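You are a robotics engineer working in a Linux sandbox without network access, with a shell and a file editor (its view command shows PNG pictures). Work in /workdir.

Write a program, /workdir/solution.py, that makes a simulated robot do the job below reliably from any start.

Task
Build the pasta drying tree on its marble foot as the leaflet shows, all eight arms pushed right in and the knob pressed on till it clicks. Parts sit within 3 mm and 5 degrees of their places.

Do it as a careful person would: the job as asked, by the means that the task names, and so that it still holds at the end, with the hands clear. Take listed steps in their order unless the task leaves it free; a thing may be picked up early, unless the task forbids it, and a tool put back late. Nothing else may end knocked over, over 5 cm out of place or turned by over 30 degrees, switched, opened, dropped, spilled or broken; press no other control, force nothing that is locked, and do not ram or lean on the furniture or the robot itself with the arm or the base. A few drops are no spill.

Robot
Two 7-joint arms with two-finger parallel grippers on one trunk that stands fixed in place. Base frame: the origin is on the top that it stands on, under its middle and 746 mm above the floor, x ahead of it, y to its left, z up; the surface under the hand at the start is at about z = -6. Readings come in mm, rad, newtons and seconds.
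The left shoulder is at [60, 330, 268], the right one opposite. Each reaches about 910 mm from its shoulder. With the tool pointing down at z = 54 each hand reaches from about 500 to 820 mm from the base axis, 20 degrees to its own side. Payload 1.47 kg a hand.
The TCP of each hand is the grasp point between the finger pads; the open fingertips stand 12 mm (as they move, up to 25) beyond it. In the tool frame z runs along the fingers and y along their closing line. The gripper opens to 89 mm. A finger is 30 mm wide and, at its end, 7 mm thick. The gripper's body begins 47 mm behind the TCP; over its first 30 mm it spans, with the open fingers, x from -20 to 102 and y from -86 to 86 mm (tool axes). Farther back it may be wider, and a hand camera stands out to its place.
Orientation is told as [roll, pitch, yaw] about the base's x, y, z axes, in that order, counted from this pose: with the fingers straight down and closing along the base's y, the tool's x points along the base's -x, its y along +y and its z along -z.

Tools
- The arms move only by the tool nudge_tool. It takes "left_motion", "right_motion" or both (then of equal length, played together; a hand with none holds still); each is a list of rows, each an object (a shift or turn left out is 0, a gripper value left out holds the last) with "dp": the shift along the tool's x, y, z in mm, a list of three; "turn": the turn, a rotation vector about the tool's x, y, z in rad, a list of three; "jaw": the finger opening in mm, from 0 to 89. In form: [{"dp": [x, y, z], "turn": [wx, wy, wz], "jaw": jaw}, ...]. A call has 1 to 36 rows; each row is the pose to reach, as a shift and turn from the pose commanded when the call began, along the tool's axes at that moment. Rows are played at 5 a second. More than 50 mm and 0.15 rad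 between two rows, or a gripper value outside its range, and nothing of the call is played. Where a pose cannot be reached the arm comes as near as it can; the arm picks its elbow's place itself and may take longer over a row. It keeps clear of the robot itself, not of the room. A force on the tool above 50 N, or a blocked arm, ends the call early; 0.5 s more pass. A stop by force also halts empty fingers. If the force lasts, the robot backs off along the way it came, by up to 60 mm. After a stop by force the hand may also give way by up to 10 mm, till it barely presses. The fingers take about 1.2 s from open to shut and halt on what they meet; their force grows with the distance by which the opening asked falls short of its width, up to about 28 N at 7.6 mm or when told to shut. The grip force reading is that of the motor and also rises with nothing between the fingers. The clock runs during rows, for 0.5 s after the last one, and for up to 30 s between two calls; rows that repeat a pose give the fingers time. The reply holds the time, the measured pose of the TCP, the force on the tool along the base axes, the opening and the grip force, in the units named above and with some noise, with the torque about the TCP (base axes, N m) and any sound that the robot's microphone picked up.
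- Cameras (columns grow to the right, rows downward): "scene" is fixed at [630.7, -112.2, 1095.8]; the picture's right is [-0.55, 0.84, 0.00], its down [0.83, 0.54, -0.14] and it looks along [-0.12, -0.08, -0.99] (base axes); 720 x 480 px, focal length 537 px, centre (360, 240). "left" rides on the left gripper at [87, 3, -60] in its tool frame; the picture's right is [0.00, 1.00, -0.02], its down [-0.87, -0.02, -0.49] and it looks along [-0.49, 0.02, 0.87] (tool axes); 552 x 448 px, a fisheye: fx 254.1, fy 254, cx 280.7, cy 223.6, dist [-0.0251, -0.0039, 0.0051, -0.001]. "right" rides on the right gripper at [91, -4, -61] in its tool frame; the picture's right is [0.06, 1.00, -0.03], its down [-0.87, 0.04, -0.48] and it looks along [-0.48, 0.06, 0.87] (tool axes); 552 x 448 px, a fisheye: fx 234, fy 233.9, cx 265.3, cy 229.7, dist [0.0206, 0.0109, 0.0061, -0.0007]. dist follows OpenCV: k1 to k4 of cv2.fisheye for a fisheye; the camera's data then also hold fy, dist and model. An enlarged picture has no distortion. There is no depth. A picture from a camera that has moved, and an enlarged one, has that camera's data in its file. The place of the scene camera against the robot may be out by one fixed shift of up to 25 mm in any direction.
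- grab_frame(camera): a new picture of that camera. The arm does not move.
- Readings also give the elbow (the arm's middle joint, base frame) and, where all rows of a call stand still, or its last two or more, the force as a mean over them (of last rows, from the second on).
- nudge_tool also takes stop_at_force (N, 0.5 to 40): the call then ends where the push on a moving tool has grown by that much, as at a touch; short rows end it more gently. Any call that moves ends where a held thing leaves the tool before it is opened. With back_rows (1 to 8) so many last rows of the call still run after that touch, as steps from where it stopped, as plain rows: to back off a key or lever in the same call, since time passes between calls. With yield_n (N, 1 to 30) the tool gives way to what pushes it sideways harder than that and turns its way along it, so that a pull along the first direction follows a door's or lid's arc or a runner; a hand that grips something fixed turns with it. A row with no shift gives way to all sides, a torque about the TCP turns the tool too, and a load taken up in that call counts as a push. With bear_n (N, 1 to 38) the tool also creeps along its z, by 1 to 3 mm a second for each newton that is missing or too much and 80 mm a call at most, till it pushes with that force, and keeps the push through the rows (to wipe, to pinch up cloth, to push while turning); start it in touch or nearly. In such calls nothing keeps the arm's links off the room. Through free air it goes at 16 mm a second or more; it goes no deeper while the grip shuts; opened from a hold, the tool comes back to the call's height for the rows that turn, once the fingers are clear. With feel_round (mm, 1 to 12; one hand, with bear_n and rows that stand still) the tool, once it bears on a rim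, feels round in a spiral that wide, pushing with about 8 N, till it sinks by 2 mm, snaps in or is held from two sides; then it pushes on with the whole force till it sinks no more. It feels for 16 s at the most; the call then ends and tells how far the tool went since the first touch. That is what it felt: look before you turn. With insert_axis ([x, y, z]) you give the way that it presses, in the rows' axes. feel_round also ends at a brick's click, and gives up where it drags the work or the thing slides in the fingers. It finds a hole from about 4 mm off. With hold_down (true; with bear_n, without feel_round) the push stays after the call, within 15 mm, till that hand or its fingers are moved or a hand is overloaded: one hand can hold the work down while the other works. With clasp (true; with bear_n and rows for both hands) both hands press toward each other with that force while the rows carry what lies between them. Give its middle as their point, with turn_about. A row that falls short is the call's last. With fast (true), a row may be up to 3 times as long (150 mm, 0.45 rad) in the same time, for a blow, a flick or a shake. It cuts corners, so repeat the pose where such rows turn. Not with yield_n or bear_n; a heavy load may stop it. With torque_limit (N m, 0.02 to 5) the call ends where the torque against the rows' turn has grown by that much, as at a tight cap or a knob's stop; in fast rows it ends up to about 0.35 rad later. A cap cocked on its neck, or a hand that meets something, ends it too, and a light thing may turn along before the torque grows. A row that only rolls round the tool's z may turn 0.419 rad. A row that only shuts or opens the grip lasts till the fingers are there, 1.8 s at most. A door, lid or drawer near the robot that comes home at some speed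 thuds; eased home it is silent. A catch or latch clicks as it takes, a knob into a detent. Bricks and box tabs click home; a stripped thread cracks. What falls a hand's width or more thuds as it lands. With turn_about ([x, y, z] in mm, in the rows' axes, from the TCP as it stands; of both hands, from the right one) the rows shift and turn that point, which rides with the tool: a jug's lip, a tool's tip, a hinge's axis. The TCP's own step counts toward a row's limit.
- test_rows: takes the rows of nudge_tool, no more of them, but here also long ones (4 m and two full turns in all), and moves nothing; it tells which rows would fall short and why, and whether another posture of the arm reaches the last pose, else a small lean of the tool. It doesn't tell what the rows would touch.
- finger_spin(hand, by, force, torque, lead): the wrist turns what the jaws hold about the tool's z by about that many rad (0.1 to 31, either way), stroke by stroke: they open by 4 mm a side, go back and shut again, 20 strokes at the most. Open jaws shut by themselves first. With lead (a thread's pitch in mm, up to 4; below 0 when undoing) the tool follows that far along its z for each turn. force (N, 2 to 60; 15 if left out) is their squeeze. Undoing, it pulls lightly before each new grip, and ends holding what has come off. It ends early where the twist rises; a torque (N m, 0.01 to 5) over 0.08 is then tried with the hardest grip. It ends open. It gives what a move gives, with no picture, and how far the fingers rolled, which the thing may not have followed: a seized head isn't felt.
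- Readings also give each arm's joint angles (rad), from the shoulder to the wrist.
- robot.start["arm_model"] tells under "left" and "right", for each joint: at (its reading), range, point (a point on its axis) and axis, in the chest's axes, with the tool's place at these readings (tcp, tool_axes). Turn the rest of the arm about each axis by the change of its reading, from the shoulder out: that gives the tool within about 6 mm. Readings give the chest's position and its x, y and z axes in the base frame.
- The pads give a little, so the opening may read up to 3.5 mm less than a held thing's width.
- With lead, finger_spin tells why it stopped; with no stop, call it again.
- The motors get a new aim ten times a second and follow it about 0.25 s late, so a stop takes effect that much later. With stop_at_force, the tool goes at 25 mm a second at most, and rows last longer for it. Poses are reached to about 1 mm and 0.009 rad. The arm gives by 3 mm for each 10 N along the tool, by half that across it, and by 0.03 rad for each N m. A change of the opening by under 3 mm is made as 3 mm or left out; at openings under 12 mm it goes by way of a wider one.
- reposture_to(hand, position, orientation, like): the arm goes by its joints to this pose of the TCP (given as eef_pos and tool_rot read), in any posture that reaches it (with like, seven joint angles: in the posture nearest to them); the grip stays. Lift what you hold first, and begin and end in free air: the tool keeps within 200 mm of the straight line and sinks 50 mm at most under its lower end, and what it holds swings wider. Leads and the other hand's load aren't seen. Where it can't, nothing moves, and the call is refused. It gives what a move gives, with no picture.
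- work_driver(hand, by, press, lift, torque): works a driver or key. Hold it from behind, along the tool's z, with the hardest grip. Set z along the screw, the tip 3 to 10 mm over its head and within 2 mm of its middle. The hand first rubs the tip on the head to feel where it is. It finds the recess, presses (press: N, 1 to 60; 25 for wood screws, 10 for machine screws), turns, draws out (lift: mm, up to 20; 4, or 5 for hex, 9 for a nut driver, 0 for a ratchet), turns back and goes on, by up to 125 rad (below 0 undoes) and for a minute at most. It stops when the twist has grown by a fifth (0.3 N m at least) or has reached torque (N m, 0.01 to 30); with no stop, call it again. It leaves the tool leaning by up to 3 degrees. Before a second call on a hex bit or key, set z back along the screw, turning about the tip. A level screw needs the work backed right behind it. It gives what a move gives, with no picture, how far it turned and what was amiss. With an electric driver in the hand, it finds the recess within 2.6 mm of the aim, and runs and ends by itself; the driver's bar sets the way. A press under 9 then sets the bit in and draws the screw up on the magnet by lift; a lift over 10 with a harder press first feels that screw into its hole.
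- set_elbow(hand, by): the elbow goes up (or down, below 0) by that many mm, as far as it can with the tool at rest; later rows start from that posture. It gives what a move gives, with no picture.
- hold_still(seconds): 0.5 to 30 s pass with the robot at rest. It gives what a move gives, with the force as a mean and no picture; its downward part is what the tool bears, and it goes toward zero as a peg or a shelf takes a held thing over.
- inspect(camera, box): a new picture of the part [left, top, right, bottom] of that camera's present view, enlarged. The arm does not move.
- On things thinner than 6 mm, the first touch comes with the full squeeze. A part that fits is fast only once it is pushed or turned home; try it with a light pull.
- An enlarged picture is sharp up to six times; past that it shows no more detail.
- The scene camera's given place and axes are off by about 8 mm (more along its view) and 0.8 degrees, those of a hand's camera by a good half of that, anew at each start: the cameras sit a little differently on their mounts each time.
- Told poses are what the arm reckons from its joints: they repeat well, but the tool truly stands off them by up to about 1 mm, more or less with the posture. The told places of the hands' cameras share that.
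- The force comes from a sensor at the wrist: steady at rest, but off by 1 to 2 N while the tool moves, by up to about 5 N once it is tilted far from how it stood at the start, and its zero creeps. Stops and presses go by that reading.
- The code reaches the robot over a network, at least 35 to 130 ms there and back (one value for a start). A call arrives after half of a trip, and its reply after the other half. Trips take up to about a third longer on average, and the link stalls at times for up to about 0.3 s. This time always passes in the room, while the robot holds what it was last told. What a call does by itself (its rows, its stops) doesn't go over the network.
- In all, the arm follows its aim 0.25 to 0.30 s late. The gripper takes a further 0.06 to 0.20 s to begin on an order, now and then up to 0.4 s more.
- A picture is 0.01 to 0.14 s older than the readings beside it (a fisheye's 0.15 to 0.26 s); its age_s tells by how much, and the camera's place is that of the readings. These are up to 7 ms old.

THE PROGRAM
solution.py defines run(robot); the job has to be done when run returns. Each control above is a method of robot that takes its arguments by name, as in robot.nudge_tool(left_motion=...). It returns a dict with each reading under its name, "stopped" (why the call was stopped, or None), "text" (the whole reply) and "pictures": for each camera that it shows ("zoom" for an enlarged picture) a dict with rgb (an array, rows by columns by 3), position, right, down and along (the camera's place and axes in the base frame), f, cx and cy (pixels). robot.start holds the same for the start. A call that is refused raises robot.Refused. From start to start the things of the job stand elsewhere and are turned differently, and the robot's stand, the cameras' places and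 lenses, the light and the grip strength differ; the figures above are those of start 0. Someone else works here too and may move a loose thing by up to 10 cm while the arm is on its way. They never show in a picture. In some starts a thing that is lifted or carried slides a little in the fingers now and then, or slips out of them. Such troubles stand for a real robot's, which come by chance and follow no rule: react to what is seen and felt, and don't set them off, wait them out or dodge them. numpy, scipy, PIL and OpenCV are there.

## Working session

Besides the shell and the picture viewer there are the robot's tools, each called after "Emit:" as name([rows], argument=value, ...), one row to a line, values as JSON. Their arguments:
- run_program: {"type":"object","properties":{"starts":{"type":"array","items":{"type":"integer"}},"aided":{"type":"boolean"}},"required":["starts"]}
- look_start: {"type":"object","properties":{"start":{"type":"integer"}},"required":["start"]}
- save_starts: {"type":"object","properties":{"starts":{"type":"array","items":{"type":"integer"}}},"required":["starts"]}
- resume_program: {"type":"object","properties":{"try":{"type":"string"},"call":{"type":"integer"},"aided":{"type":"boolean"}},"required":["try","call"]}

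Start 0 reads:
time: 0.0
left_eef_pos: [388.7, -47.1, 290.3]
left_tool_rot: [0.0, 0.0, 0.0]
left_wrist_force: [0.0, 0.0, 0.0]
left_moment: [0.0, 0.0, 0.0]
left_opening: 88.8
left_grasp_force: 0.0
left_joint angles: [0.73, 0.073, 0.129, 1.775, -0.01, 1.293, -2.279]
left_elbow: [110.1, 275.9, 556.0]
right_eef_pos: [459.9, -428.7, 322.5]
right_tool_rot: [0.0, 0.0, 0.0]
right_wrist_force: [0.0, 0.0, 0.0]
right_moment: [0.0, 0.0, 0.0]
right_opening: 88.8
right_grasp_force: 0.0
right_joint angles: [-1.14, -0.333, 0.763, 2.004, 0.232, 1.389, 2.693]
right_elbow: [68.0, -260.0, 557.4]
chest position: [-0.1, -0.0, 268.1]
chest axes: [[1.0, 0.0003, 0.0], [-0.0003, 1.0, 0.0], [0.0, 0.0, 1.0]]
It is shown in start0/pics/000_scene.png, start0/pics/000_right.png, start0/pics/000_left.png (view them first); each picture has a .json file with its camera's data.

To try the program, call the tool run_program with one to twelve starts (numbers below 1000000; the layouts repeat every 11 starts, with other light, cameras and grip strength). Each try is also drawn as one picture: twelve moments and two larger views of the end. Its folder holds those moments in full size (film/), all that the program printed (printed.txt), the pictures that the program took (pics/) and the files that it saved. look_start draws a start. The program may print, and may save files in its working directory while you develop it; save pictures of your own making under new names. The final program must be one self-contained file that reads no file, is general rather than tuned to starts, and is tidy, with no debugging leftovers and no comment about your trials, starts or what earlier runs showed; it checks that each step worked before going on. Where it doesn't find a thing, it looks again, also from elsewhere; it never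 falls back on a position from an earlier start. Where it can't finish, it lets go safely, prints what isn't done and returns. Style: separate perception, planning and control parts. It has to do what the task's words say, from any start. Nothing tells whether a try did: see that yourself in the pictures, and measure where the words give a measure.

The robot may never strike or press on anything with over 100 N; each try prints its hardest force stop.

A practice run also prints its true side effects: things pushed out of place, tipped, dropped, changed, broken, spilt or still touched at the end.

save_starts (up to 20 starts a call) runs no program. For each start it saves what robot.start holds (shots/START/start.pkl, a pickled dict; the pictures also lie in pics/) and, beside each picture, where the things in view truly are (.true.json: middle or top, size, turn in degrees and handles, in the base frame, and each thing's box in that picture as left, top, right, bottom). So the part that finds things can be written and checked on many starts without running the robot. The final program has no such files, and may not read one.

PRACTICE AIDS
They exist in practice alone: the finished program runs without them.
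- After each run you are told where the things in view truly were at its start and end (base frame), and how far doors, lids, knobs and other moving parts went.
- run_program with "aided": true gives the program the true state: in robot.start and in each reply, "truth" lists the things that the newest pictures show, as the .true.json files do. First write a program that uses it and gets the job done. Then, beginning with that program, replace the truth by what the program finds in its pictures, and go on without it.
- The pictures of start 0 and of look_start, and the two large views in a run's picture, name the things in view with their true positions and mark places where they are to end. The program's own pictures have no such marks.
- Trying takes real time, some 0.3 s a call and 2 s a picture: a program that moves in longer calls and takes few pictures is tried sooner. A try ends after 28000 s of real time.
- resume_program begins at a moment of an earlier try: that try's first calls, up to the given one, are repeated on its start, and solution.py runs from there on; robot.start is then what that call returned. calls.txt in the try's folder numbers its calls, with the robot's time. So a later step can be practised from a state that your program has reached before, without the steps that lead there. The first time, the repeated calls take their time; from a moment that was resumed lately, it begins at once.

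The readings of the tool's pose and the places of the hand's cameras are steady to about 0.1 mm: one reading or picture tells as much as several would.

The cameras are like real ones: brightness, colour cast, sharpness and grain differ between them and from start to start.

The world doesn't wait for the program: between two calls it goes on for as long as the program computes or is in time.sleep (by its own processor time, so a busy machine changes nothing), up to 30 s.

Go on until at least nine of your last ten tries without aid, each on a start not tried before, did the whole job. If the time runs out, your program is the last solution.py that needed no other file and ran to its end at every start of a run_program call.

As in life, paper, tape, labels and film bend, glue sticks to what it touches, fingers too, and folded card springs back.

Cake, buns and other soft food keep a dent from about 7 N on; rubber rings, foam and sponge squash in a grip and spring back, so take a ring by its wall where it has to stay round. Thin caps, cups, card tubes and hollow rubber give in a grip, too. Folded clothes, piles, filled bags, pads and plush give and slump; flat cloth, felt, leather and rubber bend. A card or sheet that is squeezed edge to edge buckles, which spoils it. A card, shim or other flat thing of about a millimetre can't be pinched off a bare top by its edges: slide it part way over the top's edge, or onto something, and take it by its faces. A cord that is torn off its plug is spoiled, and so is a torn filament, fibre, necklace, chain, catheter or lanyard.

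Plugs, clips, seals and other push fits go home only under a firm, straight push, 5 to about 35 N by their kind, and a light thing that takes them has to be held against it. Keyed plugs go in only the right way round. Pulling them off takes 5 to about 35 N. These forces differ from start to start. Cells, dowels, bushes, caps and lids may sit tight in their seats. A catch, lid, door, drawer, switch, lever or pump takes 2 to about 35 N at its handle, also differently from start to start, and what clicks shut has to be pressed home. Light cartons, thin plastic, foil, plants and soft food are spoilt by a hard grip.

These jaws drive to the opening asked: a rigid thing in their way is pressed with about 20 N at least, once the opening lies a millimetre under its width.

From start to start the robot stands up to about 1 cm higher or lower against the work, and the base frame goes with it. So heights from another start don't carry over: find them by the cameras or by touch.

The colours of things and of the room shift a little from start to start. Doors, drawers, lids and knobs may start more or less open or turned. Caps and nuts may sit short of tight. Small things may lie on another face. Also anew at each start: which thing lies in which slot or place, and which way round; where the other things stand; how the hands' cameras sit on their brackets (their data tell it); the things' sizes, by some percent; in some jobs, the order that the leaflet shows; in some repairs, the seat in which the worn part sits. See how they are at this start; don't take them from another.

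```bash
cd /workdir; ls -laR . | head -50; cat start0/pics/*.json; nproc; free -g; python3 -c "import cv2, scipy, numpy; print(cv2.__version__, scipy.__version__, numpy.__version__)"
```

```text
.:
total 16
drwxr-xr-x  4 agent agent 4096 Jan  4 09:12 .
drwxr-xr-x 22 root  root  4096 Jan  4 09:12 ..
drwxr-xr-x  2 agent agent 4096 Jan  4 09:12 pics
drwxr-xr-x  3 agent agent 4096 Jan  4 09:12 start0

./pics:
total 8
drwxr-xr-x 2 agent agent 4096 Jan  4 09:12 .
drwxr-xr-x 4 agent agent 4096 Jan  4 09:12 ..

./start0:
total 12
drwxr-xr-x 3 agent agent 4096 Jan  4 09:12 .
drwxr-xr-x 4 agent agent 4096 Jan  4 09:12 ..
drwxr-xr-x 2 agent agent 4096 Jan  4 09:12 pics

./start0/pics:
total 1304
drwxr-xr-x 2 agent agent   4096 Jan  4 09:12 .
drwxr-xr-x 3 agent agent   4096 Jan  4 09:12 ..
-rw-r--r-- 1 agent agent    272 Jan  1  1970 000_left.json
-rw-r--r-- 1 agent agent 373941 Jan  1  1970 000_left.png
-rw-r--r-- 1 agent agent    271 Jan  1  1970 000_right.json
-rw-r--r-- 1 agent agent 393588 Jan  1  1970 000_right.png
-rw-r--r-- 1 agent agent    196 Jan  1  1970 000_scene.json
-rw-r--r-- 1 agent agent 537979 Jan  1  1970 000_scene.png
{"position": [302.6, -44.6, 349.6], "right": [0.0033, 0.9997, 0.0249], "down": [0.8736, -0.0149, 0.4863], "along": [0.4865, 0.0201, -0.8734], "f": 254.1, "cx": 280.7, "cy": 223.6, "fy": 254.0, "dist": [-0.0251, -0.0039, 0.0051, -0.001], "model": "fisheye", "age_s": 0.192}{"position": [369.3, -431.9, 385.3], "right": [-0.064, 0.9975, 0.0295], "down": [0.8738, 0.0417, 0.4846], "along": [0.4822, 0.0567, -0.8743], "f": 234.0, "cx": 265.3, "cy": 229.7, "fy": 233.9, "dist": [0.0206, 0.0109, 0.0061, -0.0007], "model": "fisheye", "age_s": 0.198}{"position": [630.7, -112.2, 1095.8], "right": [-0.5488, 0.8359, 0.0], "down": [0.8279, 0.5436, -0.138], "along":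 [-0.1154, -0.0757, -0.9904], "f": 536.8, "cx": 360.0, "cy": 240.0, "age_s": 0.091}2
               total        used        free      shared  buff/cache   available
Mem:               3           0           3           0           0           3
Swap:              0           0           0
4.12.0 1.16.1 2.3.5
```

View /workdir/start0/pics/000_scene.png

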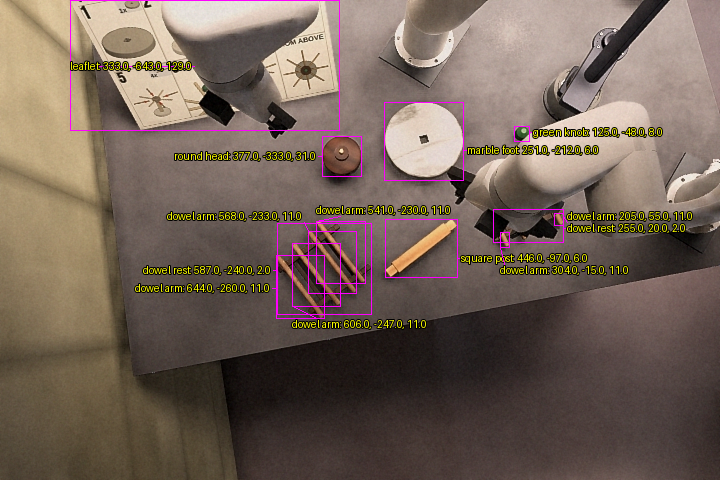

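View /workdir/start0/pics/000_right.png

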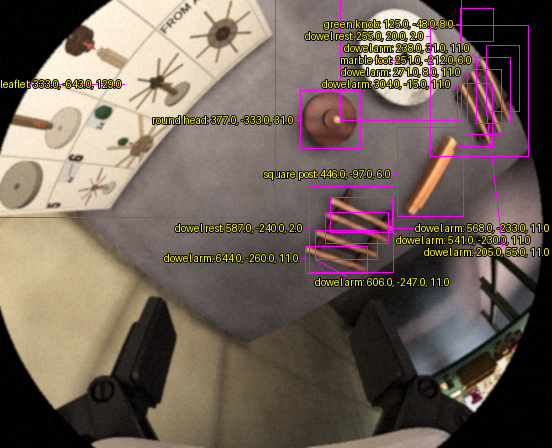

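View /workdir/start0/pics/000_left.png

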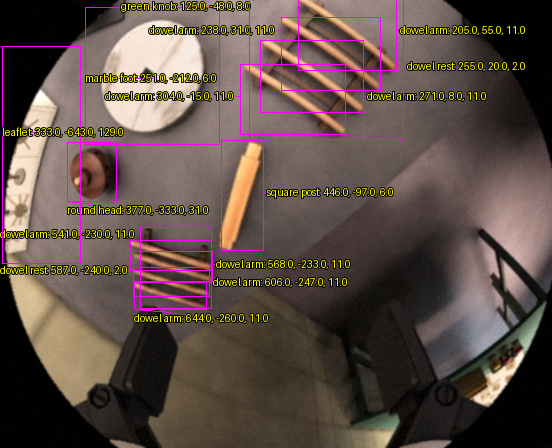

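Emit:
save_starts(starts=[0,1,2,3,4,5,6,7,8,9,10,11,12,13,14,15,16,17,18,19])

```text
shots/0: start.pkl, pics/000_scene.true.json, pics/000_right.true.json, pics/000_left.true.json
shots/1: start.pkl, pics/000_scene.true.json, pics/000_right.true.json, pics/000_left.true.json
shots/2: start.pkl, pics/000_scene.true.json, pics/000_right.true.json, pics/000_left.true.json
shots/3: start.pkl, pics/000_scene.true.json, pics/000_right.true.json, pics/000_left.true.json
shots/4: start.pkl, pics/000_scene.true.json, pics/000_right.true.json, pics/000_left.true.json
shots/5: start.pkl, pics/000_scene.true.json, pics/000_right.true.json, pics/000_left.true.json
shots/6: start.pkl, pics/000_scene.true.json, pics/000_right.true.json, pics/000_left.true.json
shots/7: start.pkl, pics/000_scene.true.json, pics/000_right.true.json, pics/000_left.true.json
shots/8: start.pkl, pics/000_scene.true.json, pics/000_right.true.json, pics/000_left.true.json
shots/9: start.pkl, pics/000_scene.true.json, pics/000_right.true.json, pics/000_left.true.json
shots/10: start.pkl, pics/000_scene.true.json, pics/000_right.true.json, pics/000_left.true.json
shots/11: start.pkl, pics/000_scene.true.json, pics/000_right.true.json, pics/000_left.true.json
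shots/12: start.pkl, pics/000_scene.true.json, pics/000_right.true.json, pics/000_left.true.json
shots/13: start.pkl, pics/000_scene.true.json, pics/000_right.true.json, pics/000_left.true.json
shots/14: start.pkl, pics/000_scene.true.json, pics/000_right.true.json, pics/000_left.true.json
shots/15: start.pkl, pics/000_scene.true.json, pics/000_right.true.json, pics/000_left.true.json
shots/16: start.pkl, pics/000_scene.true.json, pics/000_right.true.json, pics/000_left.true.json
shots/17: start.pkl, pics/000_scene.true.json, pics/000_right.true.json, pics/000_left.true.json
shots/18: start.pkl, pics/000_scene.true.json, pics/000_right.true.json, pics/000_left.true.json
shots/19: start.pkl, pics/000_scene.true.json, pics/000_right.true.json, pics/000_left.true.json
```

Emit:
look_start(start=1)

```text
time: 0.0
left_eef_pos: [387.2, 57.6, 325.8]
left_tool_rot: [0.002, 0.0, -0.002]
left_wrist_force: [0.0, 0.0, 0.0]
left_moment: [0.0, 0.0, 0.0]
left_opening: 88.7
left_grasp_force: 0.1
left_joint angles: [0.651, -0.182, 0.038, 1.955, 0.007, 1.368, -2.456]
left_elbow: [58.0, 328.9, 565.8]
right_eef_pos: [366.7, -283.4, 314.3]
right_tool_rot: [0.002, -0.002, -0.003]
right_wrist_force: [0.0, 0.0, 0.0]
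right_moment: [0.0, 0.0, 0.0]
right_opening: 88.7
right_grasp_force: 0.0
right_joint angles: [1.058, -0.773, -0.625, 2.295, -0.421, 1.518, -2.536]
right_elbow: [1.1, -497.0, 506.9]
chest position: [0.0, 0.1, 268.1]
chest axes: [[1.0, -0.0004, 0.0], [0.0004, 1.0, 0.0], [0.0, 0.0, 1.0]]
pictures: runs/002_start1/pics/000_scene.png, runs/002_start1/pics/000_right.png, runs/002_start1/pics/000_left.png
```

```bash
cd /workdir; ls shots/0 shots/0/pics; cat shots/0/pics/000_scene.true.json; echo; python3 -c "
import pickle
d=pickle.load(open('shots/0/start.pkl','rb'))
for k,v in d.items():
    if k!='pictures': print(k,':',v)
for k,v in d['pictures'].items():
    print(k,{a:(b if a!='rgb' else b.shape) for a,b in v.items()})
"
```

```text
shots/0:
pics
start.pkl

shots/0/pics:
000_left.json
000_left.png
000_left.true.json
000_right.json
000_right.png
000_right.true.json
000_scene.json
000_scene.png
000_scene.true.json
{"time_s": 0.0, "things": [{"name": "marble foot", "centre": [251.0, -212.0, 6.0], "size": [163.0, 163.0, 25.0], "yaw": 47.0, "tilt": 0, "foot_top_z": [-6.0, 19.0], "box": [384, 102, 463, 180]}, {"name": "square post", "centre": [446.0, -97.0, 6.0], "size": [25.0, 25.0, 172.0], "yaw": -110.0, "tilt": 90, "foot_top_z": [-6.0, 19.0], "box": [385, 219, 457, 277]}, {"name": "round head", "centre": [377.0, -333.0, 31.0], "size": [77.0, 77.0, 74.0], "yaw": 96.0, "tilt": 0, "foot_top_z": [-6.0, 68.0], "box": [322, 136, 361, 176]}, {"name": "dowel arm", "centre": [644.0, -260.0, 11.0], "size": [153.0, 10.0, 10.0], "yaw": -110.0, "tilt": 0, "foot_top_z": [5.0, 16.0], "box": [276, 255, 324, 318]}, {"name": "dowel arm", "centre": [606.0, -247.0, 11.0], "size": [153.0, 10.0, 10.0], "yaw": -110.0, "tilt": 0, "foot_top_z": [5.0, 16.0], "box": [292, 243, 340, 306]}, {"name":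 "dowel arm", "centre": [568.0, -233.0, 11.0], "size": [153.0, 10.0, 10.0], "yaw": -110.0, "tilt": 0, "foot_top_z": [5.0, 16.0], "box": [308, 231, 356, 293]}, {"name": "dowel arm", "centre": [541.0, -230.0, 11.0], "size": [153.0, 10.0, 10.0], "yaw": -110.0, "tilt": 0, "foot_top_z": [5.0, 16.0], "box": [316, 221, 365, 283]}, {"name": "dowel arm", "centre": [304.0, -15.0, 11.0], "size": [153.0, 10.0, 10.0], "yaw": -125.0, "tilt": 0, "foot_top_z": [5.0, 16.0], "box": [500, 232, 509, 247]}, {"name": "dowel arm", "centre": [271.0, 8.0, 11.0], "size": [153.0, 10.0, 10.0], "yaw": -125.0, "tilt": 0, "foot_top_z": [5.0, 16.0]}, {"name": "dowel arm", "centre": [238.0, 31.0, 11.0], "size": [153.0, 10.0, 10.0], "yaw": -125.0, "tilt": 0, "foot_top_z": [5.0, 16.0]}, {"name": "dowel arm", "centre": [205.0, 55.0, 11.0], "size": [153.0, 10.0, 10.0], "yaw": -125.0, "tilt": 0, "foot_top_z": [5.0, 16.0], "box": [554, 213, 563, 225]}, {"name": "green knob", "centre": [125.0, -48.0, 8.0], "size": [27.0, 27.0, 28.0], "yaw": -172.0, "tilt": 0, "foot_top_z": [-6.0, 22.0], "box": [514, 126, 529, 141]}, {"name": "dowel rest", "centre": [255.0, 20.0, 2.0], "size": [153.0, 117.0, 17.0], "yaw": 145.0, "tilt": 0, "foot_top_z": [-6.0, 11.0], "box": [493, 209, 563, 242]}, {"name": "leaflet", "centre": [333.0, -643.0, 129.0], "size": [427.0, 196.0, 269.0], "yaw": 135.0, "tilt": 0, "foot_top_z": [-6.0, 263.0], "box": [70, 0, 339, 130]}, {"name": "dowel rest", "centre": [587.0, -240.0, 2.0], "size": [153.0, 117.0, 17.0], "yaw": 160.0, "tilt": 0, "foot_top_z": [-6.0, 11.0], "box": [277, 223, 371, 314]}]}
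stopped : None
text : time: 0.0
left_eef_pos: [388.7, -47.1, 290.3]
left_tool_rot: [0.0, 0.0, 0.0]
left_wrist_force: [0.0, 0.0, 0.0]
left_moment: [0.0, 0.0, 0.0]
left_opening: 88.8
left_grasp_force: 0.0
left_joint angles: [0.73, 0.073, 0.129, 1.775, -0.01, 1.293, -2.279]
left_elbow: [110.1, 275.9, 556.0]
right_eef_pos: [459.9, -428.7, 322.5]
right_tool_rot: [0.0, 0.0, 0.0]
right_wrist_force: [0.0, 0.0, 0.0]
right_moment: [0.0, 0.0, 0.0]
right_opening: 88.8
right_grasp_force: 0.0
right_joint angles: [-1.14, -0.333, 0.763, 2.004, 0.232, 1.389, 2.693]
right_elbow: [68.0, -260.0, 557.4]
chest position: [-0.1, -0.0, 268.1]
chest axes: [[1.0, 0.0003, 0.0], [-0.0003, 1.0, 0.0], [0.0, 0.0, 1.0]]
time : 0.0
left_eef_pos : [388.7, -47.1, 290.3]
left_tool_rot : [0.0, 0.0, 0.0]
left_wrist_force : [0.0, 0.0, 0.0]
left_moment : [0.0, 0.0, 0.0]
left_opening : 88.8
left_grasp_force : 0.0
left_joint angles : [0.73, 0.073, 0.129, 1.775, -0.01, 1.293, -2.279]
left_elbow : [110.1, 275.9, 556.0]
right_eef_pos : [459.9, -428.7, 322.5]
right_tool_rot : [0.0, 0.0, 0.0]
right_wrist_force : [0.0, 0.0, 0.0]
right_moment : [0.0, 0.0, 0.0]
right_opening : 88.8
right_grasp_force : 0.0
right_joint angles : [-1.14, -0.333, 0.763, 2.004, 0.232, 1.389, 2.693]
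right_elbow : [68.0, -260.0, 557.4]
chest position : [-0.1, -0.0, 268.1]
chest axes : [[1.0, 0.0003, 0.0], [-0.0003, 1.0, 0.0], [0.0, 0.0, 1.0]]
arm_model : {'left': {'at': [0.7299, 0.07365, 0.12933, 1.7757, -0.00977, 1.29329, -2.27992], 'range': [[-3.05433, 3.05433], [-2.02458, 2.05949], [-3.05433, 3.05433], [-0.05236, 3.15905], [-3.05433, 3.05433], [-1.65806, 3.10669], [-3.05433, 3.05433]], 'point': [[60.0, 330.0, 0.0], [60.0, 330.0, 0.0], [76.0, 315.6, 292.2], [110.2, 276.0, 288.4], [339.2, 10.4, 269.0], [339.2, 10.4, 269.0], [388.6, -47.3, 172.0]], 'axis': [[0.0, 0.0, -1.0], [0.6668, 0.7453, 0.0], [-0.0548, 0.049, -0.9973], [0.7571, 0.6533, -0.0095], [-0.6263, 0.7298, 0.2742], [0.7589, 0.6513, 0.0], [0.0002, -0.0002, 1.0]], 'slides': [False, False, False, False, False, False, False], 'tcp': [388.6, -47.2, 22.2], 'tool_axes': [[-1.0, -0.0002, 0.0002], [-0.0002, 1.0, 0.0002], [-0.0002, 0.0002, -1.0]]}, 'right': {'at': [-1.1404, -0.33353, 0.76323, 2.00311, 0.23213, 1.38928, 2.69322], 'range': [[-3.05433, 3.05433], [-2.02458, 2.05949], [-3.05433, 3.05433], [-0.05236, 3.15905], [-3.05433, 3.05433], [-1.65806, 3.10669], [-3.05433, 3.05433]], 'point': [[60.0, -330.0, 0.0], [60.0, -330.0, 0.0], [20.0, -242.8, 276.9], [67.9, -260.3, 289.3], [391.5, -396.1, 301.5], [391.5, -396.1, 301.5], [460.0, -429.0, 204.4]], 'axis': [[0.0, 0.0, 1.0], [0.9088, 0.4173, 0.0], [-0.1366, 0.2975, 0.9449], [0.3841, 0.8951, -0.2263], [0.8863, -0.4261, -0.1811], [0.4333, 0.9013, -0.0001], [-0.0006, 0.0002, -1.0]], 'slides': [False, False, False, False, False, False, False], 'tcp': [459.9, -429.0, 54.6], 'tool_axes': [[-1.0, -0.0003, 0.0006], [-0.0003, 1.0, 0.0002], [-0.0006, 0.0002, -1.0]]}}
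scene {'position': array([ 630.7, -112.2, 1095.8]), 'right': array([-0.5488,  0.8359,  0.    ]), 'down': array([ 0.8279,  0.5436, -0.138 ]), 'along': array([-0.1154, -0.0757, -0.9904]), 'f': 536.8, 'cx': 360.0, 'cy': 240.0, 'age_s': 0.091, 'rgb': (480, 720, 3)}
right {'position': array([ 369.3, -431.9,  385.3]), 'right': array([-0.064 ,  0.9975,  0.0295]), 'down': array([0.8738, 0.0417, 0.4846]), 'along': array([ 0.4822,  0.0567, -0.8743]), 'f': 234.0, 'cx': 265.3, 'cy': 229.7, 'fy': 233.9, 'dist': array([ 0.0206,  0.0109,  0.0061, -0.0007]), 'model': 'fisheye', 'age_s': 0.198, 'rgb': (448, 552, 3)}
left {'position': array([302.6, -44.6, 349.6]), 'right': array([0.0033, 0.9997, 0.0249]), 'down': array([ 0.8736, -0.0149,  0.4863]), 'along': array([ 0.4865,  0.0201, -0.8734]), 'f': 254.1, 'cx': 280.7, 'cy': 223.6, 'fy': 254.0, 'dist': array([-0.0251, -0.0039,  0.0051, -0.001 ]), 'model': 'fisheye', 'age_s': 0.192, 'rgb': (448, 552, 3)}
```

```bash
cd /workdir; python3 -c "
from PIL import Image
for name,ss in (('a',range(0,6)),('b',range(6,12))):
    im=Image.new('RGB',(1440,1440))
    for i,s in enumerate(ss):
        im.paste(Image.open(f'shots/{s}/pics/000_scene.png'),((i%2)*720,(i//2)*480))
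    im.save(f'pics/sheet_{name}.png')
"
```

```text
(no output)
```

View /workdir/pics/sheet_a.png

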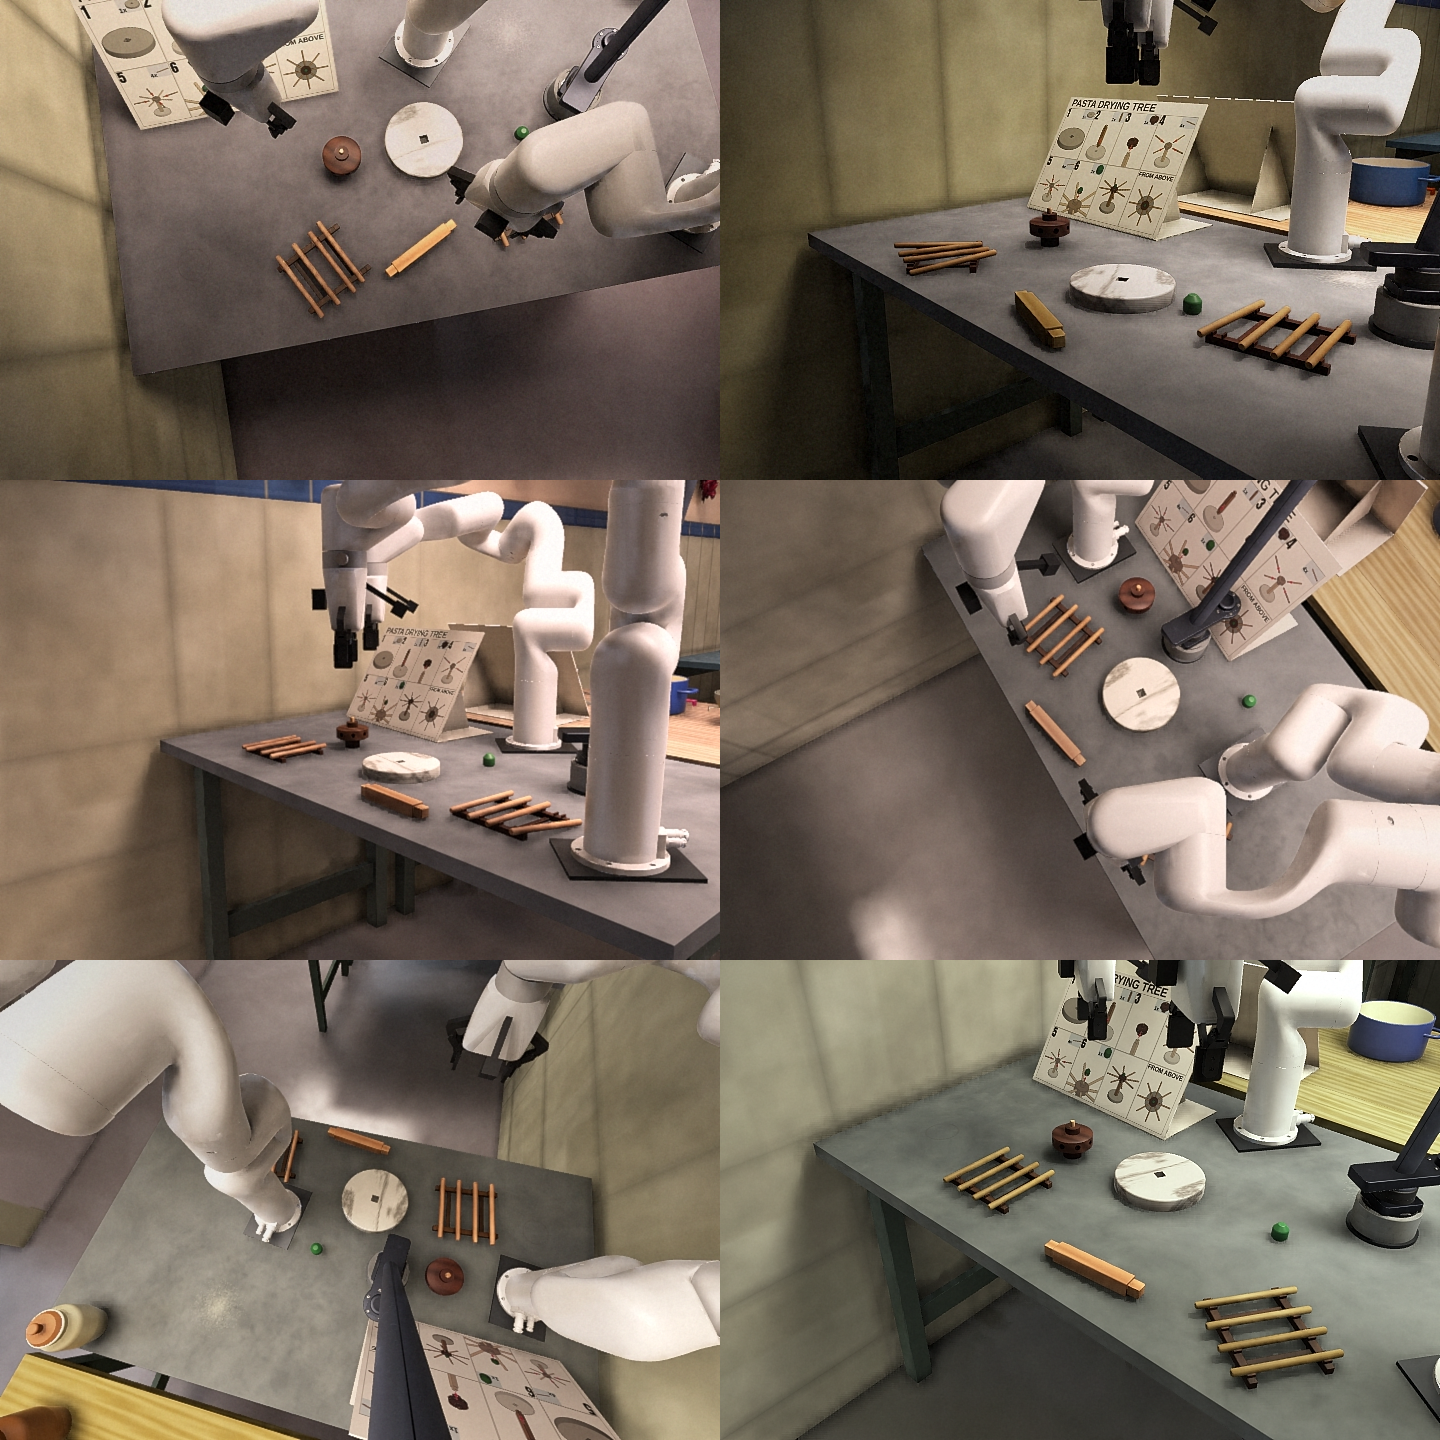

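View /workdir/pics/sheet_b.png

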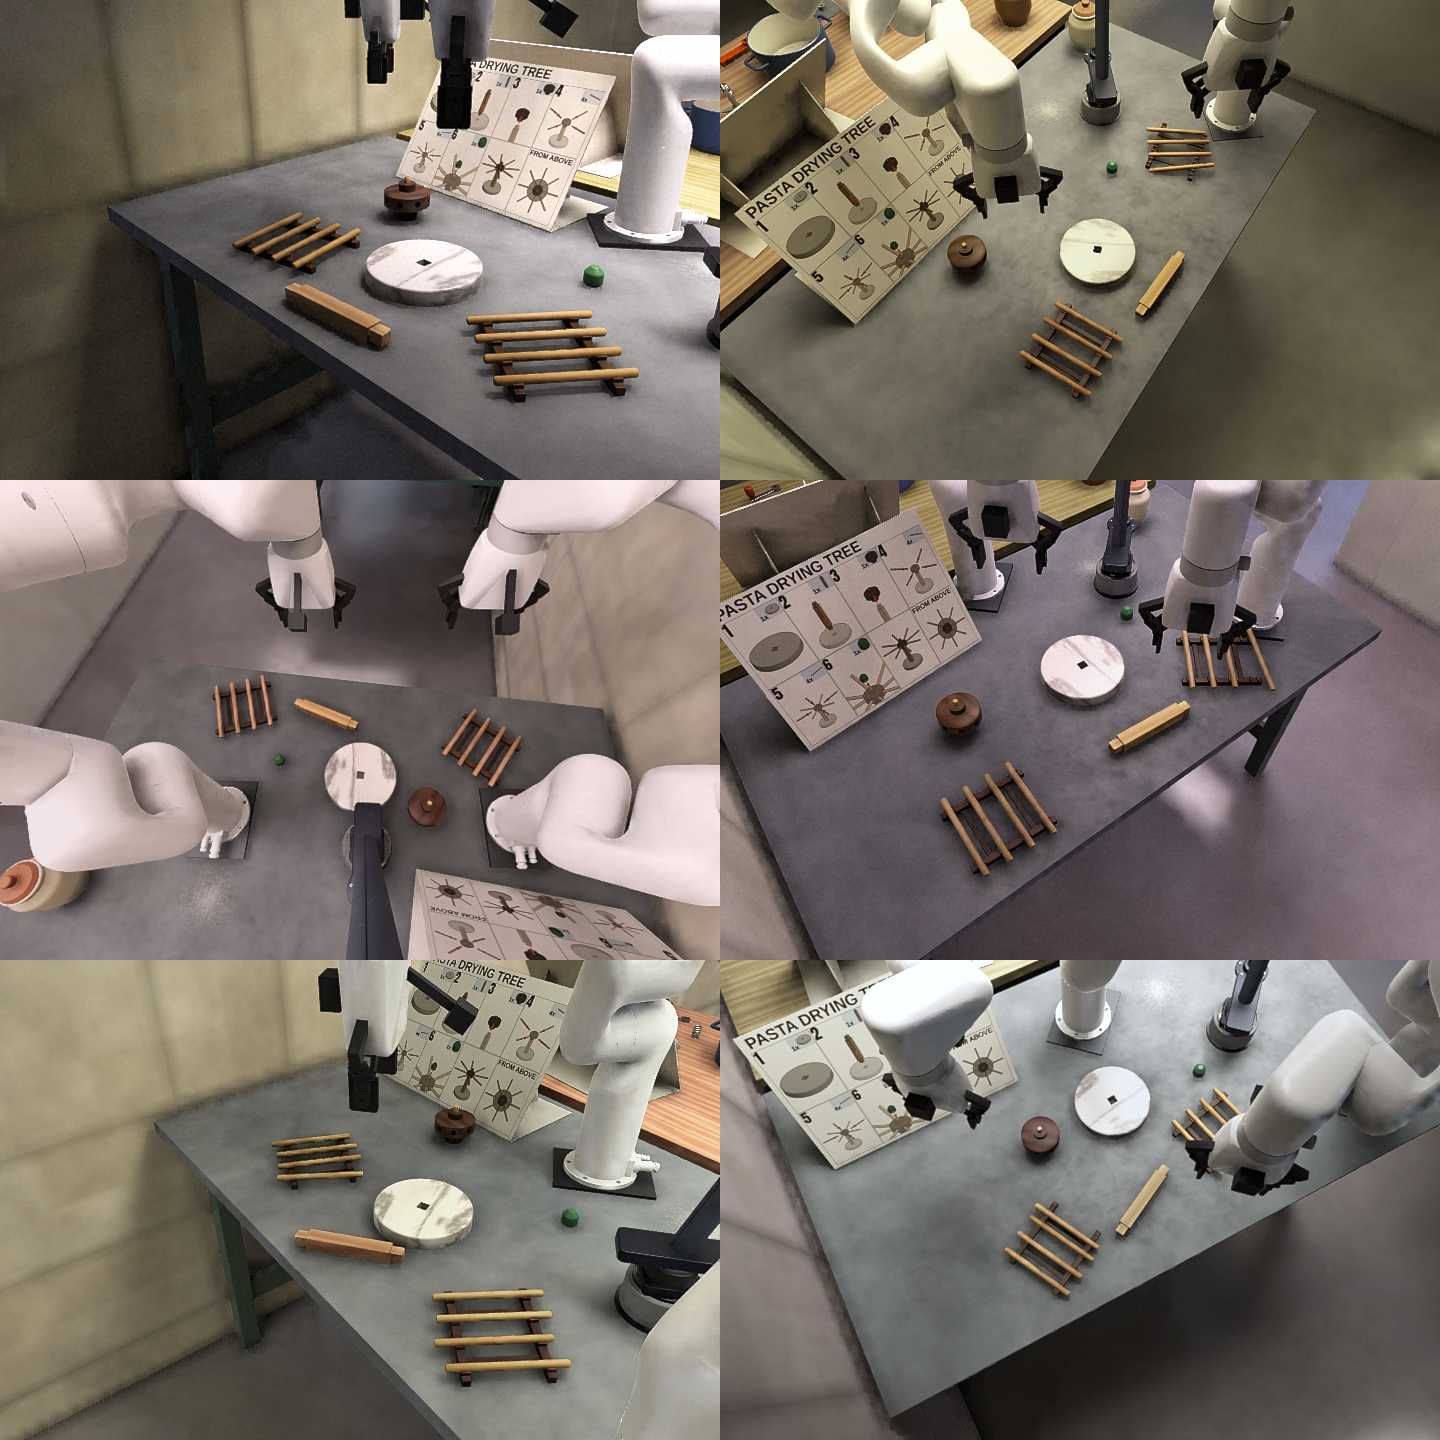

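```bash
cd /workdir; cat > tools_truth.py <<'E'
import json,pickle,sys
def truth(s):
    out=[]
    for c in ('scene','left','right'):
        for t in json.load(open(f'shots/{s}/pics/000_{c}.true.json'))['things']:
            if not any(o['name']==t['name'] and o['centre']==t['centre'] for o in out): out.append(t)
    return out
if __name__=='__main__':
  for s in range(20):
    d=pickle.load(open(f'shots/{s}/start.pkl','rb'))
    print('---',s,'L',d['left_eef_pos'],'R',d['right_eef_pos'],'cam',d['pictures']['scene']['position'],d['pictures']['scene']['f'])
    n=0
    for t in truth(s):
        if t['name']=='dowel arm':
            n+=1
            if n>1: continue
        if s>11 and t['name'] not in('marble foot','square post','round head','dowel arm','green knob'): continue
        print('  ',t['name'],[int(v) for v in t['centre']],[int(v) for v in t['size']],int(t['yaw']),t['foot_top_z'], {k:v for k,v in t.items() if k not in('name','centre','size','yaw','foot_top_z','box','tilt')} or '')
E
python3 tools_truth.py
```

```text
--- 0 L [388.7, -47.1, 290.3] R [459.9, -428.7, 322.5] cam [ 630.7 -112.2 1095.8] 536.8
   marble foot [251, -212, 6] [163, 163, 25] 47 [-6.0, 19.0] 
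   square post [446, -97, 6] [25, 25, 172] -110 [-6.0, 19.0] 
   round head [377, -333, 31] [77, 77, 74] 96 [-6.0, 68.0] 
   dowel arm [644, -260, 11] [153, 10, 10] -110 [5.0, 16.0] 
   green knob [125, -48, 8] [27, 27, 28] -172 [-6.0, 22.0] 
   dowel rest [255, 20, 2] [153, 117, 17] 145 [-6.0, 11.0] 
   leaflet [333, -643, 129] [427, 196, 269] 135 [-6.0, 263.0] 
   dowel rest [587, -240, 2] [153, 117, 17] 160 [-6.0, 11.0] 
--- 1 L [387.2, 57.6, 325.8] R [366.7, -283.4, 314.3] cam [325.3 830.2 345.3] 642.4
   marble foot [394, -92, 4] [163, 163, 25] -12 [-9.0, 16.0] 
   square post [498, 45, 4] [25, 25, 173] 29 [-9.0, 16.0] 
   round head [555, -356, 28] [77, 77, 74] 164 [-9.0, 66.0] 
   dowel arm [758, -275, 5] [154, 10, 10] -145 [-9.0, 20.0] 
   green knob [289, -32, 5] [27, 27, 28] 138 [-9.0, 19.0] 
   dowel rest [180, 57, 0] [154, 117, 17] 150 [-9.0, 8.0] 
   leaflet [449, -616, 123] [418, 192, 264] 140 [-9.0, 255.0] 
--- 2 L [456.5, 74.7, 248.1] R [437.4, -307.0, 241.4] cam [ 359.4 1207.5  371.8] 659.4
   marble foot [366, -98, 6] [158, 158, 24] 26 [-6.0, 18.0] 
   square post [376, 114, 6] [24, 24, 168] 41 [-6.0, 18.0] 
   round head [484, -317, 30] [75, 75, 72] 143 [-6.0, 66.0] 
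   dowel arm [678, -294, 10] [149, 10, 10] -135 [5.0, 15.0] 
   green knob [182, -158, 8] [26, 26, 27] 26 [-6.0, 21.0] 
   dowel rest [636, -253, 2] [149, 114, 16] 135 [-6.0, 10.0] 
   leaflet [335, -579, 124] [412, 189, 260] 128 [-6.0, 254.0] 
   dowel rest [185, 171, 2] [149, 114, 16] 131 [-6.0, 10.0] 
--- 3 L [408.3, 288.0, 270.2] R [375.8, -111.8, 307.6] cam [ 455.3  290.9 1056.4] 483.5
   marble foot [165, 62, 4] [176, 176, 27] 83 [-9.0, 18.0] 
   square post [379, 41, 4] [27, 27, 187] -169 [-9.0, 18.0] 
   round head [48, -147, 31] [83, 83, 80] 154 [-9.0, 71.0] 
   dowel arm [274, -226, 9] [166, 11, 11] -165 [3.0, 14.0] 
   green knob [-41, 201, 6] [29, 29, 30] 27 [-9.0, 21.0] 
   dowel rest [261, 390, 0] [166, 127, 18] 122 [-9.0, 9.0] 
   dowel rest [252, -164, 0] [166, 127, 18] 105 [-9.0, 9.0] 
--- 4 L [142.9, 721.9, 288.5] R [389.5, -40.8, 313.0] cam [-95.8  22.6 748.6] 284.7
   marble foot [171, 89, 9] [180, 180, 27] -89 [-5.0, 23.0] 
   square post [335, 194, 9] [27, 27, 190] 178 [-5.0, 23.0] 
   round head [32, -130, 36] [85, 85, 82] 96 [-5.0, 77.0] 
   dowel arm [236, -218, 14] [169, 12, 12] -169 [8.0, 20.0] 
   green knob [-4, 190, 11] [30, 30, 31] 62 [-5.0, 26.0] 
   dowel rest [224, -152, 5] [169, 129, 19] 101 [-5.0, 14.0] 
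   dowel rest [208, 424, 5] [169, 129, 19] 103 [-5.0, 14.0] 
--- 5 L [384.6, 72.1, 347.5] R [422.6, -326.4, 245.6] cam [632.1 733.3 631.9] 641.9
   marble foot [325, -178, 7] [159, 159, 24] -81 [-6.0, 19.0] 
   square post [487, 33, 7] [24, 24, 169] 134 [-6.0, 19.0] 
   round head [458, -310, 31] [75, 75, 73] 140 [-6.0, 67.0] 
   dowel arm [638, -278, 11] [150, 10, 10] -143 [6.0, 16.0] 
   green knob [177, -3, 8] [26, 26, 27] -78 [-6.0, 22.0] 
   leaflet [309, -545, 119] [394, 181, 249] 124 [-6.0, 243.0] 
   dowel rest [603, -231, 3] [150, 114, 16] 127 [-6.0, 11.0] 
   dowel rest [287, 193, 3] [150, 114, 16] 93 [-6.0, 11.0] 
--- 6 L [380.8, 91.1, 299.1] R [506.1, -325.7, 259.8] cam [376.4 754.9 459.4] 659.4
   marble foot [417, -119, 5] [172, 172, 26] 138 [-8.0, 18.0] 
   square post [525, 19, 5] [26, 26, 182] 55 [-8.0, 18.0] 
   round head [462, -355, 31] [81, 81, 78] 33 [-8.0, 70.0] 
   dowel arm [683, -231, 9] [162, 11, 11] -118 [4.0, 15.0] 
   green knob [172, -132, 6] [28, 28, 29] 43 [-8.0, 21.0] 
   dowel rest [627, -201, 0] [162, 123, 18] 152 [-8.0, 9.0] 
   dowel rest [260, 68, 0] [162, 123, 18] 103 [-8.0, 9.0] 
   leaflet [298, -510, 115] [392, 180, 248] 138 [-8.0, 239.0] 
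--- 7 L [363.0, 146.4, 337.3] R [458.6, -222.3, 243.4] cam [ 953.9 -172.4  932.4] 500.5
   marble foot [431, -69, 9] [161, 161, 25] 162 [-3.0, 21.0] 
   square post [520, 50, 9] [25, 25, 171] 47 [-3.0, 21.0] 
   round head [416, -339, 34] [76, 76, 73] -69 [-3.0, 70.0] 
   dowel arm [681, -183, 13] [152, 10, 10] -128 [8.0, 19.0] 
   green knob [203, -2, 11] [27, 27, 28] 63 [-3.0, 24.0] 
   dowel rest [634, -146, 5] [152, 116, 17] 142 [-3.0, 13.0] 
   leaflet [316, -494, 128] [415, 190, 262] 138 [-3.0, 259.0] 
   dowel rest [165, 165, 5] [152, 116, 17] 152 [-3.0, 13.0] 
--- 8 L [373.5, 116.8, 298.3] R [345.2, -184.1, 331.3] cam [-79.8   2.4 757.4] 321.3
   marble foot [158, 18, 5] [170, 170, 26] 85 [-8.0, 18.0] 
   square post [325, 115, 5] [26, 26, 180] 158 [-8.0, 18.0] 
   round head [85, -130, 31] [80, 80, 77] -32 [-8.0, 69.0] 
   dowel arm [208, -333, 9] [160, 11, 11] 144 [4.0, 15.0] 
   green knob [195, 220, 6] [28, 28, 29] -131 [-8.0, 21.0] 
   dowel rest [245, -282, 1] [160, 122, 17] 54 [-8.0, 9.0] 
   dowel rest [344, 338, 1] [160, 122, 17] 108 [-8.0, 9.0] 
--- 9 L [437.9, 149.7, 259.1] R [362.8, -147.3, 331.9] cam [1042.4   59.3  887.3] 542.6
   marble foot [295, -41, 5] [178, 178, 27] 132 [-8.0, 19.0] 
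   square post [425, 112, 5] [27, 27, 189] 41 [-8.0, 19.0] 
   round head [463, -261, 32] [84, 84, 81] -115 [-8.0, 73.0] 
   dowel arm [701, -190, 10] [168, 11, 11] -138 [4.0, 16.0] 
   green knob [112, 37, 7] [29, 29, 30] 105 [-8.0, 22.0] 
   dowel rest [225, 246, 1] [168, 128, 18] 98 [-8.0, 10.0] 
   leaflet [342, -484, 125] [423, 194, 267] 142 [-8.0, 259.0] 
   dowel rest [656, -142, 1] [168, 128, 18] 132 [-8.0, 10.0] 
--- 10 L [387.8, 53.3, 322.2] R [470.7, -413.4, 304.0] cam [227.  676.8 645.6] 611.5
   marble foot [349, -126, 7] [164, 164, 25] 162 [-6.0, 19.0] 
   square post [446, -14, 7] [25, 25, 173] -92 [-6.0, 19.0] 
   round head [333, -391, 32] [77, 77, 75] 139 [-6.0, 69.0] 
   dowel arm [601, -298, 11] [154, 10, 10] -155 [6.0, 16.0] 
   green knob [114, -166, 8] [27, 27, 28] -125 [-6.0, 22.0] 
   leaflet [327, -605, 127] [421, 193, 266] 142 [-6.0, 260.0] 
   dowel rest [569, -246, 3] [154, 117, 17] 115 [-6.0, 11.0] 
   dowel rest [211, 104, 3] [154, 117, 17] 107 [-6.0, 11.0] 
--- 11 L [462.3, 12.7, 286.0] R [461.7, -453.7, 244.9] cam [ 778.9 -137.8 1059.8] 534.7
   marble foot [251, -212, 6] [163, 163, 25] 47 [-6.0, 19.0] 
   square post [446, -97, 6] [25, 25, 172] -110 [-6.0, 19.0] 
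   round head [377, -333, 31] [77, 77, 74] 96 [-6.0, 68.0] 
   dowel arm [644, -260, 11] [153, 10, 10] -110 [5.0, 16.0] 
   green knob [125, -48, 8] [27, 27, 28] -172 [-6.0, 22.0] 
   leaflet [333, -643, 129] [427, 196, 269] 135 [-6.0, 263.0] 
   dowel rest [587, -240, 2] [153, 117, 17] 160 [-6.0, 11.0] 
   dowel rest [255, 20, 2] [153, 117, 17] 145 [-6.0, 11.0] 
--- 12 L [455.2, 81.6, 272.4] R [409.4, -311.5, 282.9] cam [1206.9  -64.6  849.7] 609.8
   marble foot [394, -92, 4] [163, 163, 25] -12 [-9.0, 16.0] 
   square post [498, 45, 4] [25, 25, 173] 29 [-9.0, 16.0] 
   round head [555, -356, 28] [77, 77, 74] 164 [-9.0, 66.0] 
   dowel arm [758, -275, 5] [154, 10, 10] -145 [-9.0, 20.0] 
   green knob [289, -32, 5] [27, 27, 28] 138 [-9.0, 19.0] 
--- 13 L [459.8, 53.2, 275.8] R [415.5, -285.4, 264.3] cam [ 262.3 1107.7  700.2] 659.4
   marble foot [366, -98, 6] [158, 158, 24] 26 [-6.0, 18.0] 
   square post [376, 114, 6] [24, 24, 168] 41 [-6.0, 18.0] 
   round head [484, -317, 30] [75, 75, 72] 143 [-6.0, 66.0] 
   dowel arm [678, -294, 10] [149, 10, 10] -135 [5.0, 15.0] 
   green knob [182, -158, 8] [26, 26, 27] 26 [-6.0, 21.0] 
--- 14 L [396.3, 238.9, 340.1] R [456.9, -72.8, 249.8] cam [ 658.8  363.1 1351.3] 659.4
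   marble foot [165, 62, 4] [176, 176, 27] 83 [-9.0, 18.0] 
   square post [379, 41, 4] [27, 27, 187] -169 [-9.0, 18.0] 
   round head [48, -147, 31] [83, 83, 80] 154 [-9.0, 71.0] 
   dowel arm [274, -226, 9] [166, 11, 11] -165 [3.0, 14.0] 
   green knob [-41, 201, 6] [29, 29, 30] 27 [-9.0, 21.0] 
--- 15 L [346.8, 306.6, 350.0] R [461.4, -29.5, 279.9] cam [-94.7  21.6 749.1] 350.3
   marble foot [171, 90, 9] [180, 180, 27] -89 [-5.0, 23.0] 
   square post [335, 194, 9] [27, 27, 190] 178 [-5.0, 23.0] 
   round head [32, -130, 36] [85, 85, 82] 96 [-5.0, 77.0] 
   dowel arm [236, -217, 14] [169, 12, 12] -169 [8.0, 20.0] 
   green knob [-4, 190, 11] [30, 30, 31] 62 [-5.0, 26.0] 
--- 16 L [382.5, 82.8, 302.2] R [267.7, -672.4, 305.3] cam [ 684.7  -25.9 1084.2] 444.2
   marble foot [325, -178, 7] [159, 159, 24] -81 [-6.0, 19.0] 
   square post [487, 33, 7] [24, 24, 169] 134 [-6.0, 19.0] 
   round head [458, -310, 31] [75, 75, 73] 140 [-6.0, 67.0] 
   dowel arm [638, -278, 11] [150, 10, 10] -143 [6.0, 16.0] 
   green knob [177, -3, 8] [26, 26, 27] -78 [-6.0, 22.0] 
--- 17 L [454.6, 85.7, 281.1] R [480.3, -428.1, 240.8] cam [223.8 619.  683. ] 628.9
   marble foot [417, -119, 5] [172, 172, 26] 138 [-8.0, 18.0] 
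   square post [525, 19, 5] [26, 26, 182] 55 [-8.0, 18.0] 
   round head [462, -355, 31] [81, 81, 78] 33 [-8.0, 70.0] 
   dowel arm [683, -231, 9] [162, 11, 11] -118 [4.0, 15.0] 
   green knob [172, -132, 6] [28, 28, 29] 43 [-8.0, 21.0] 
--- 18 L [381.4, 88.7, 294.4] R [453.9, -293.5, 241.7] cam [1112.   -53.4  802.5] 596.7
   marble foot [431, -69, 9] [161, 161, 25] 162 [-3.0, 21.0] 
   square post [520, 50, 9] [25, 25, 171] 47 [-3.0, 21.0] 
   round head [416, -339, 34] [76, 76, 73] -69 [-3.0, 70.0] 
   dowel arm [681, -183, 13] [152, 10, 10] -128 [8.0, 19.0] 
   green knob [203, -2, 11] [27, 27, 28] 63 [-3.0, 24.0] 
--- 19 L [437.9, 149.9, 252.9] R [374.2, -272.8, 329.2] cam [-86.7   1.2 752.1] 356.3
   marble foot [158, 18, 5] [170, 170, 26] 85 [-8.0, 18.0] 
   square post [325, 115, 5] [26, 26, 180] 158 [-8.0, 18.0] 
   round head [85, -130, 31] [80, 80, 77] -32 [-8.0, 69.0] 
   dowel arm [208, -333, 9] [160, 11, 11] 144 [4.0, 15.0] 
   green knob [195, 220, 6] [28, 28, 29] -131 [-8.0, 21.0] 
```

```bash
cd /workdir; cat > solution.py <<'E'
from PIL import Image
def run(robot):
    t=robot.start.get('truth')
    print(t)
    def z(name,box):
        r=robot.inspect(camera='scene',box=box)
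        p=r['pictures']['zoom']
        print(name,{k:(v if k!='rgb' else v.shape) for k,v in p.items()}, r['time'])
    z('leaf',[0,20,270,280])
    z('leaf',[0,90,130,200])
    z('leaf',[110,40,240,160])
    z('leaf',[50,140,190,280])
    z('leaf',[150,100,270,220])
    z('head',[200,200,280,270])
    z('post',[380,210,480,285])
    z('knob',[386,115,426,150])
    z('foot',[310,145,415,235])
    z('rest',[210,275,345,400])
    print(robot.test_rows(left_motion=[{'dp':[0,0,100]},{'dp':[-900,0,100]}]))
    r=robot.hold_still(seconds=0.5)
    print(r.keys()); print(r['text'])
    r=robot.nudge_tool(left_motion=[{'dp':[0,0,-10]}])
    print(r.keys(), r['pictures'].keys()); print(r['text'])
    print([a for a in dir(robot) if not a.startswith('_')])
E
```

```text
(no output)
```

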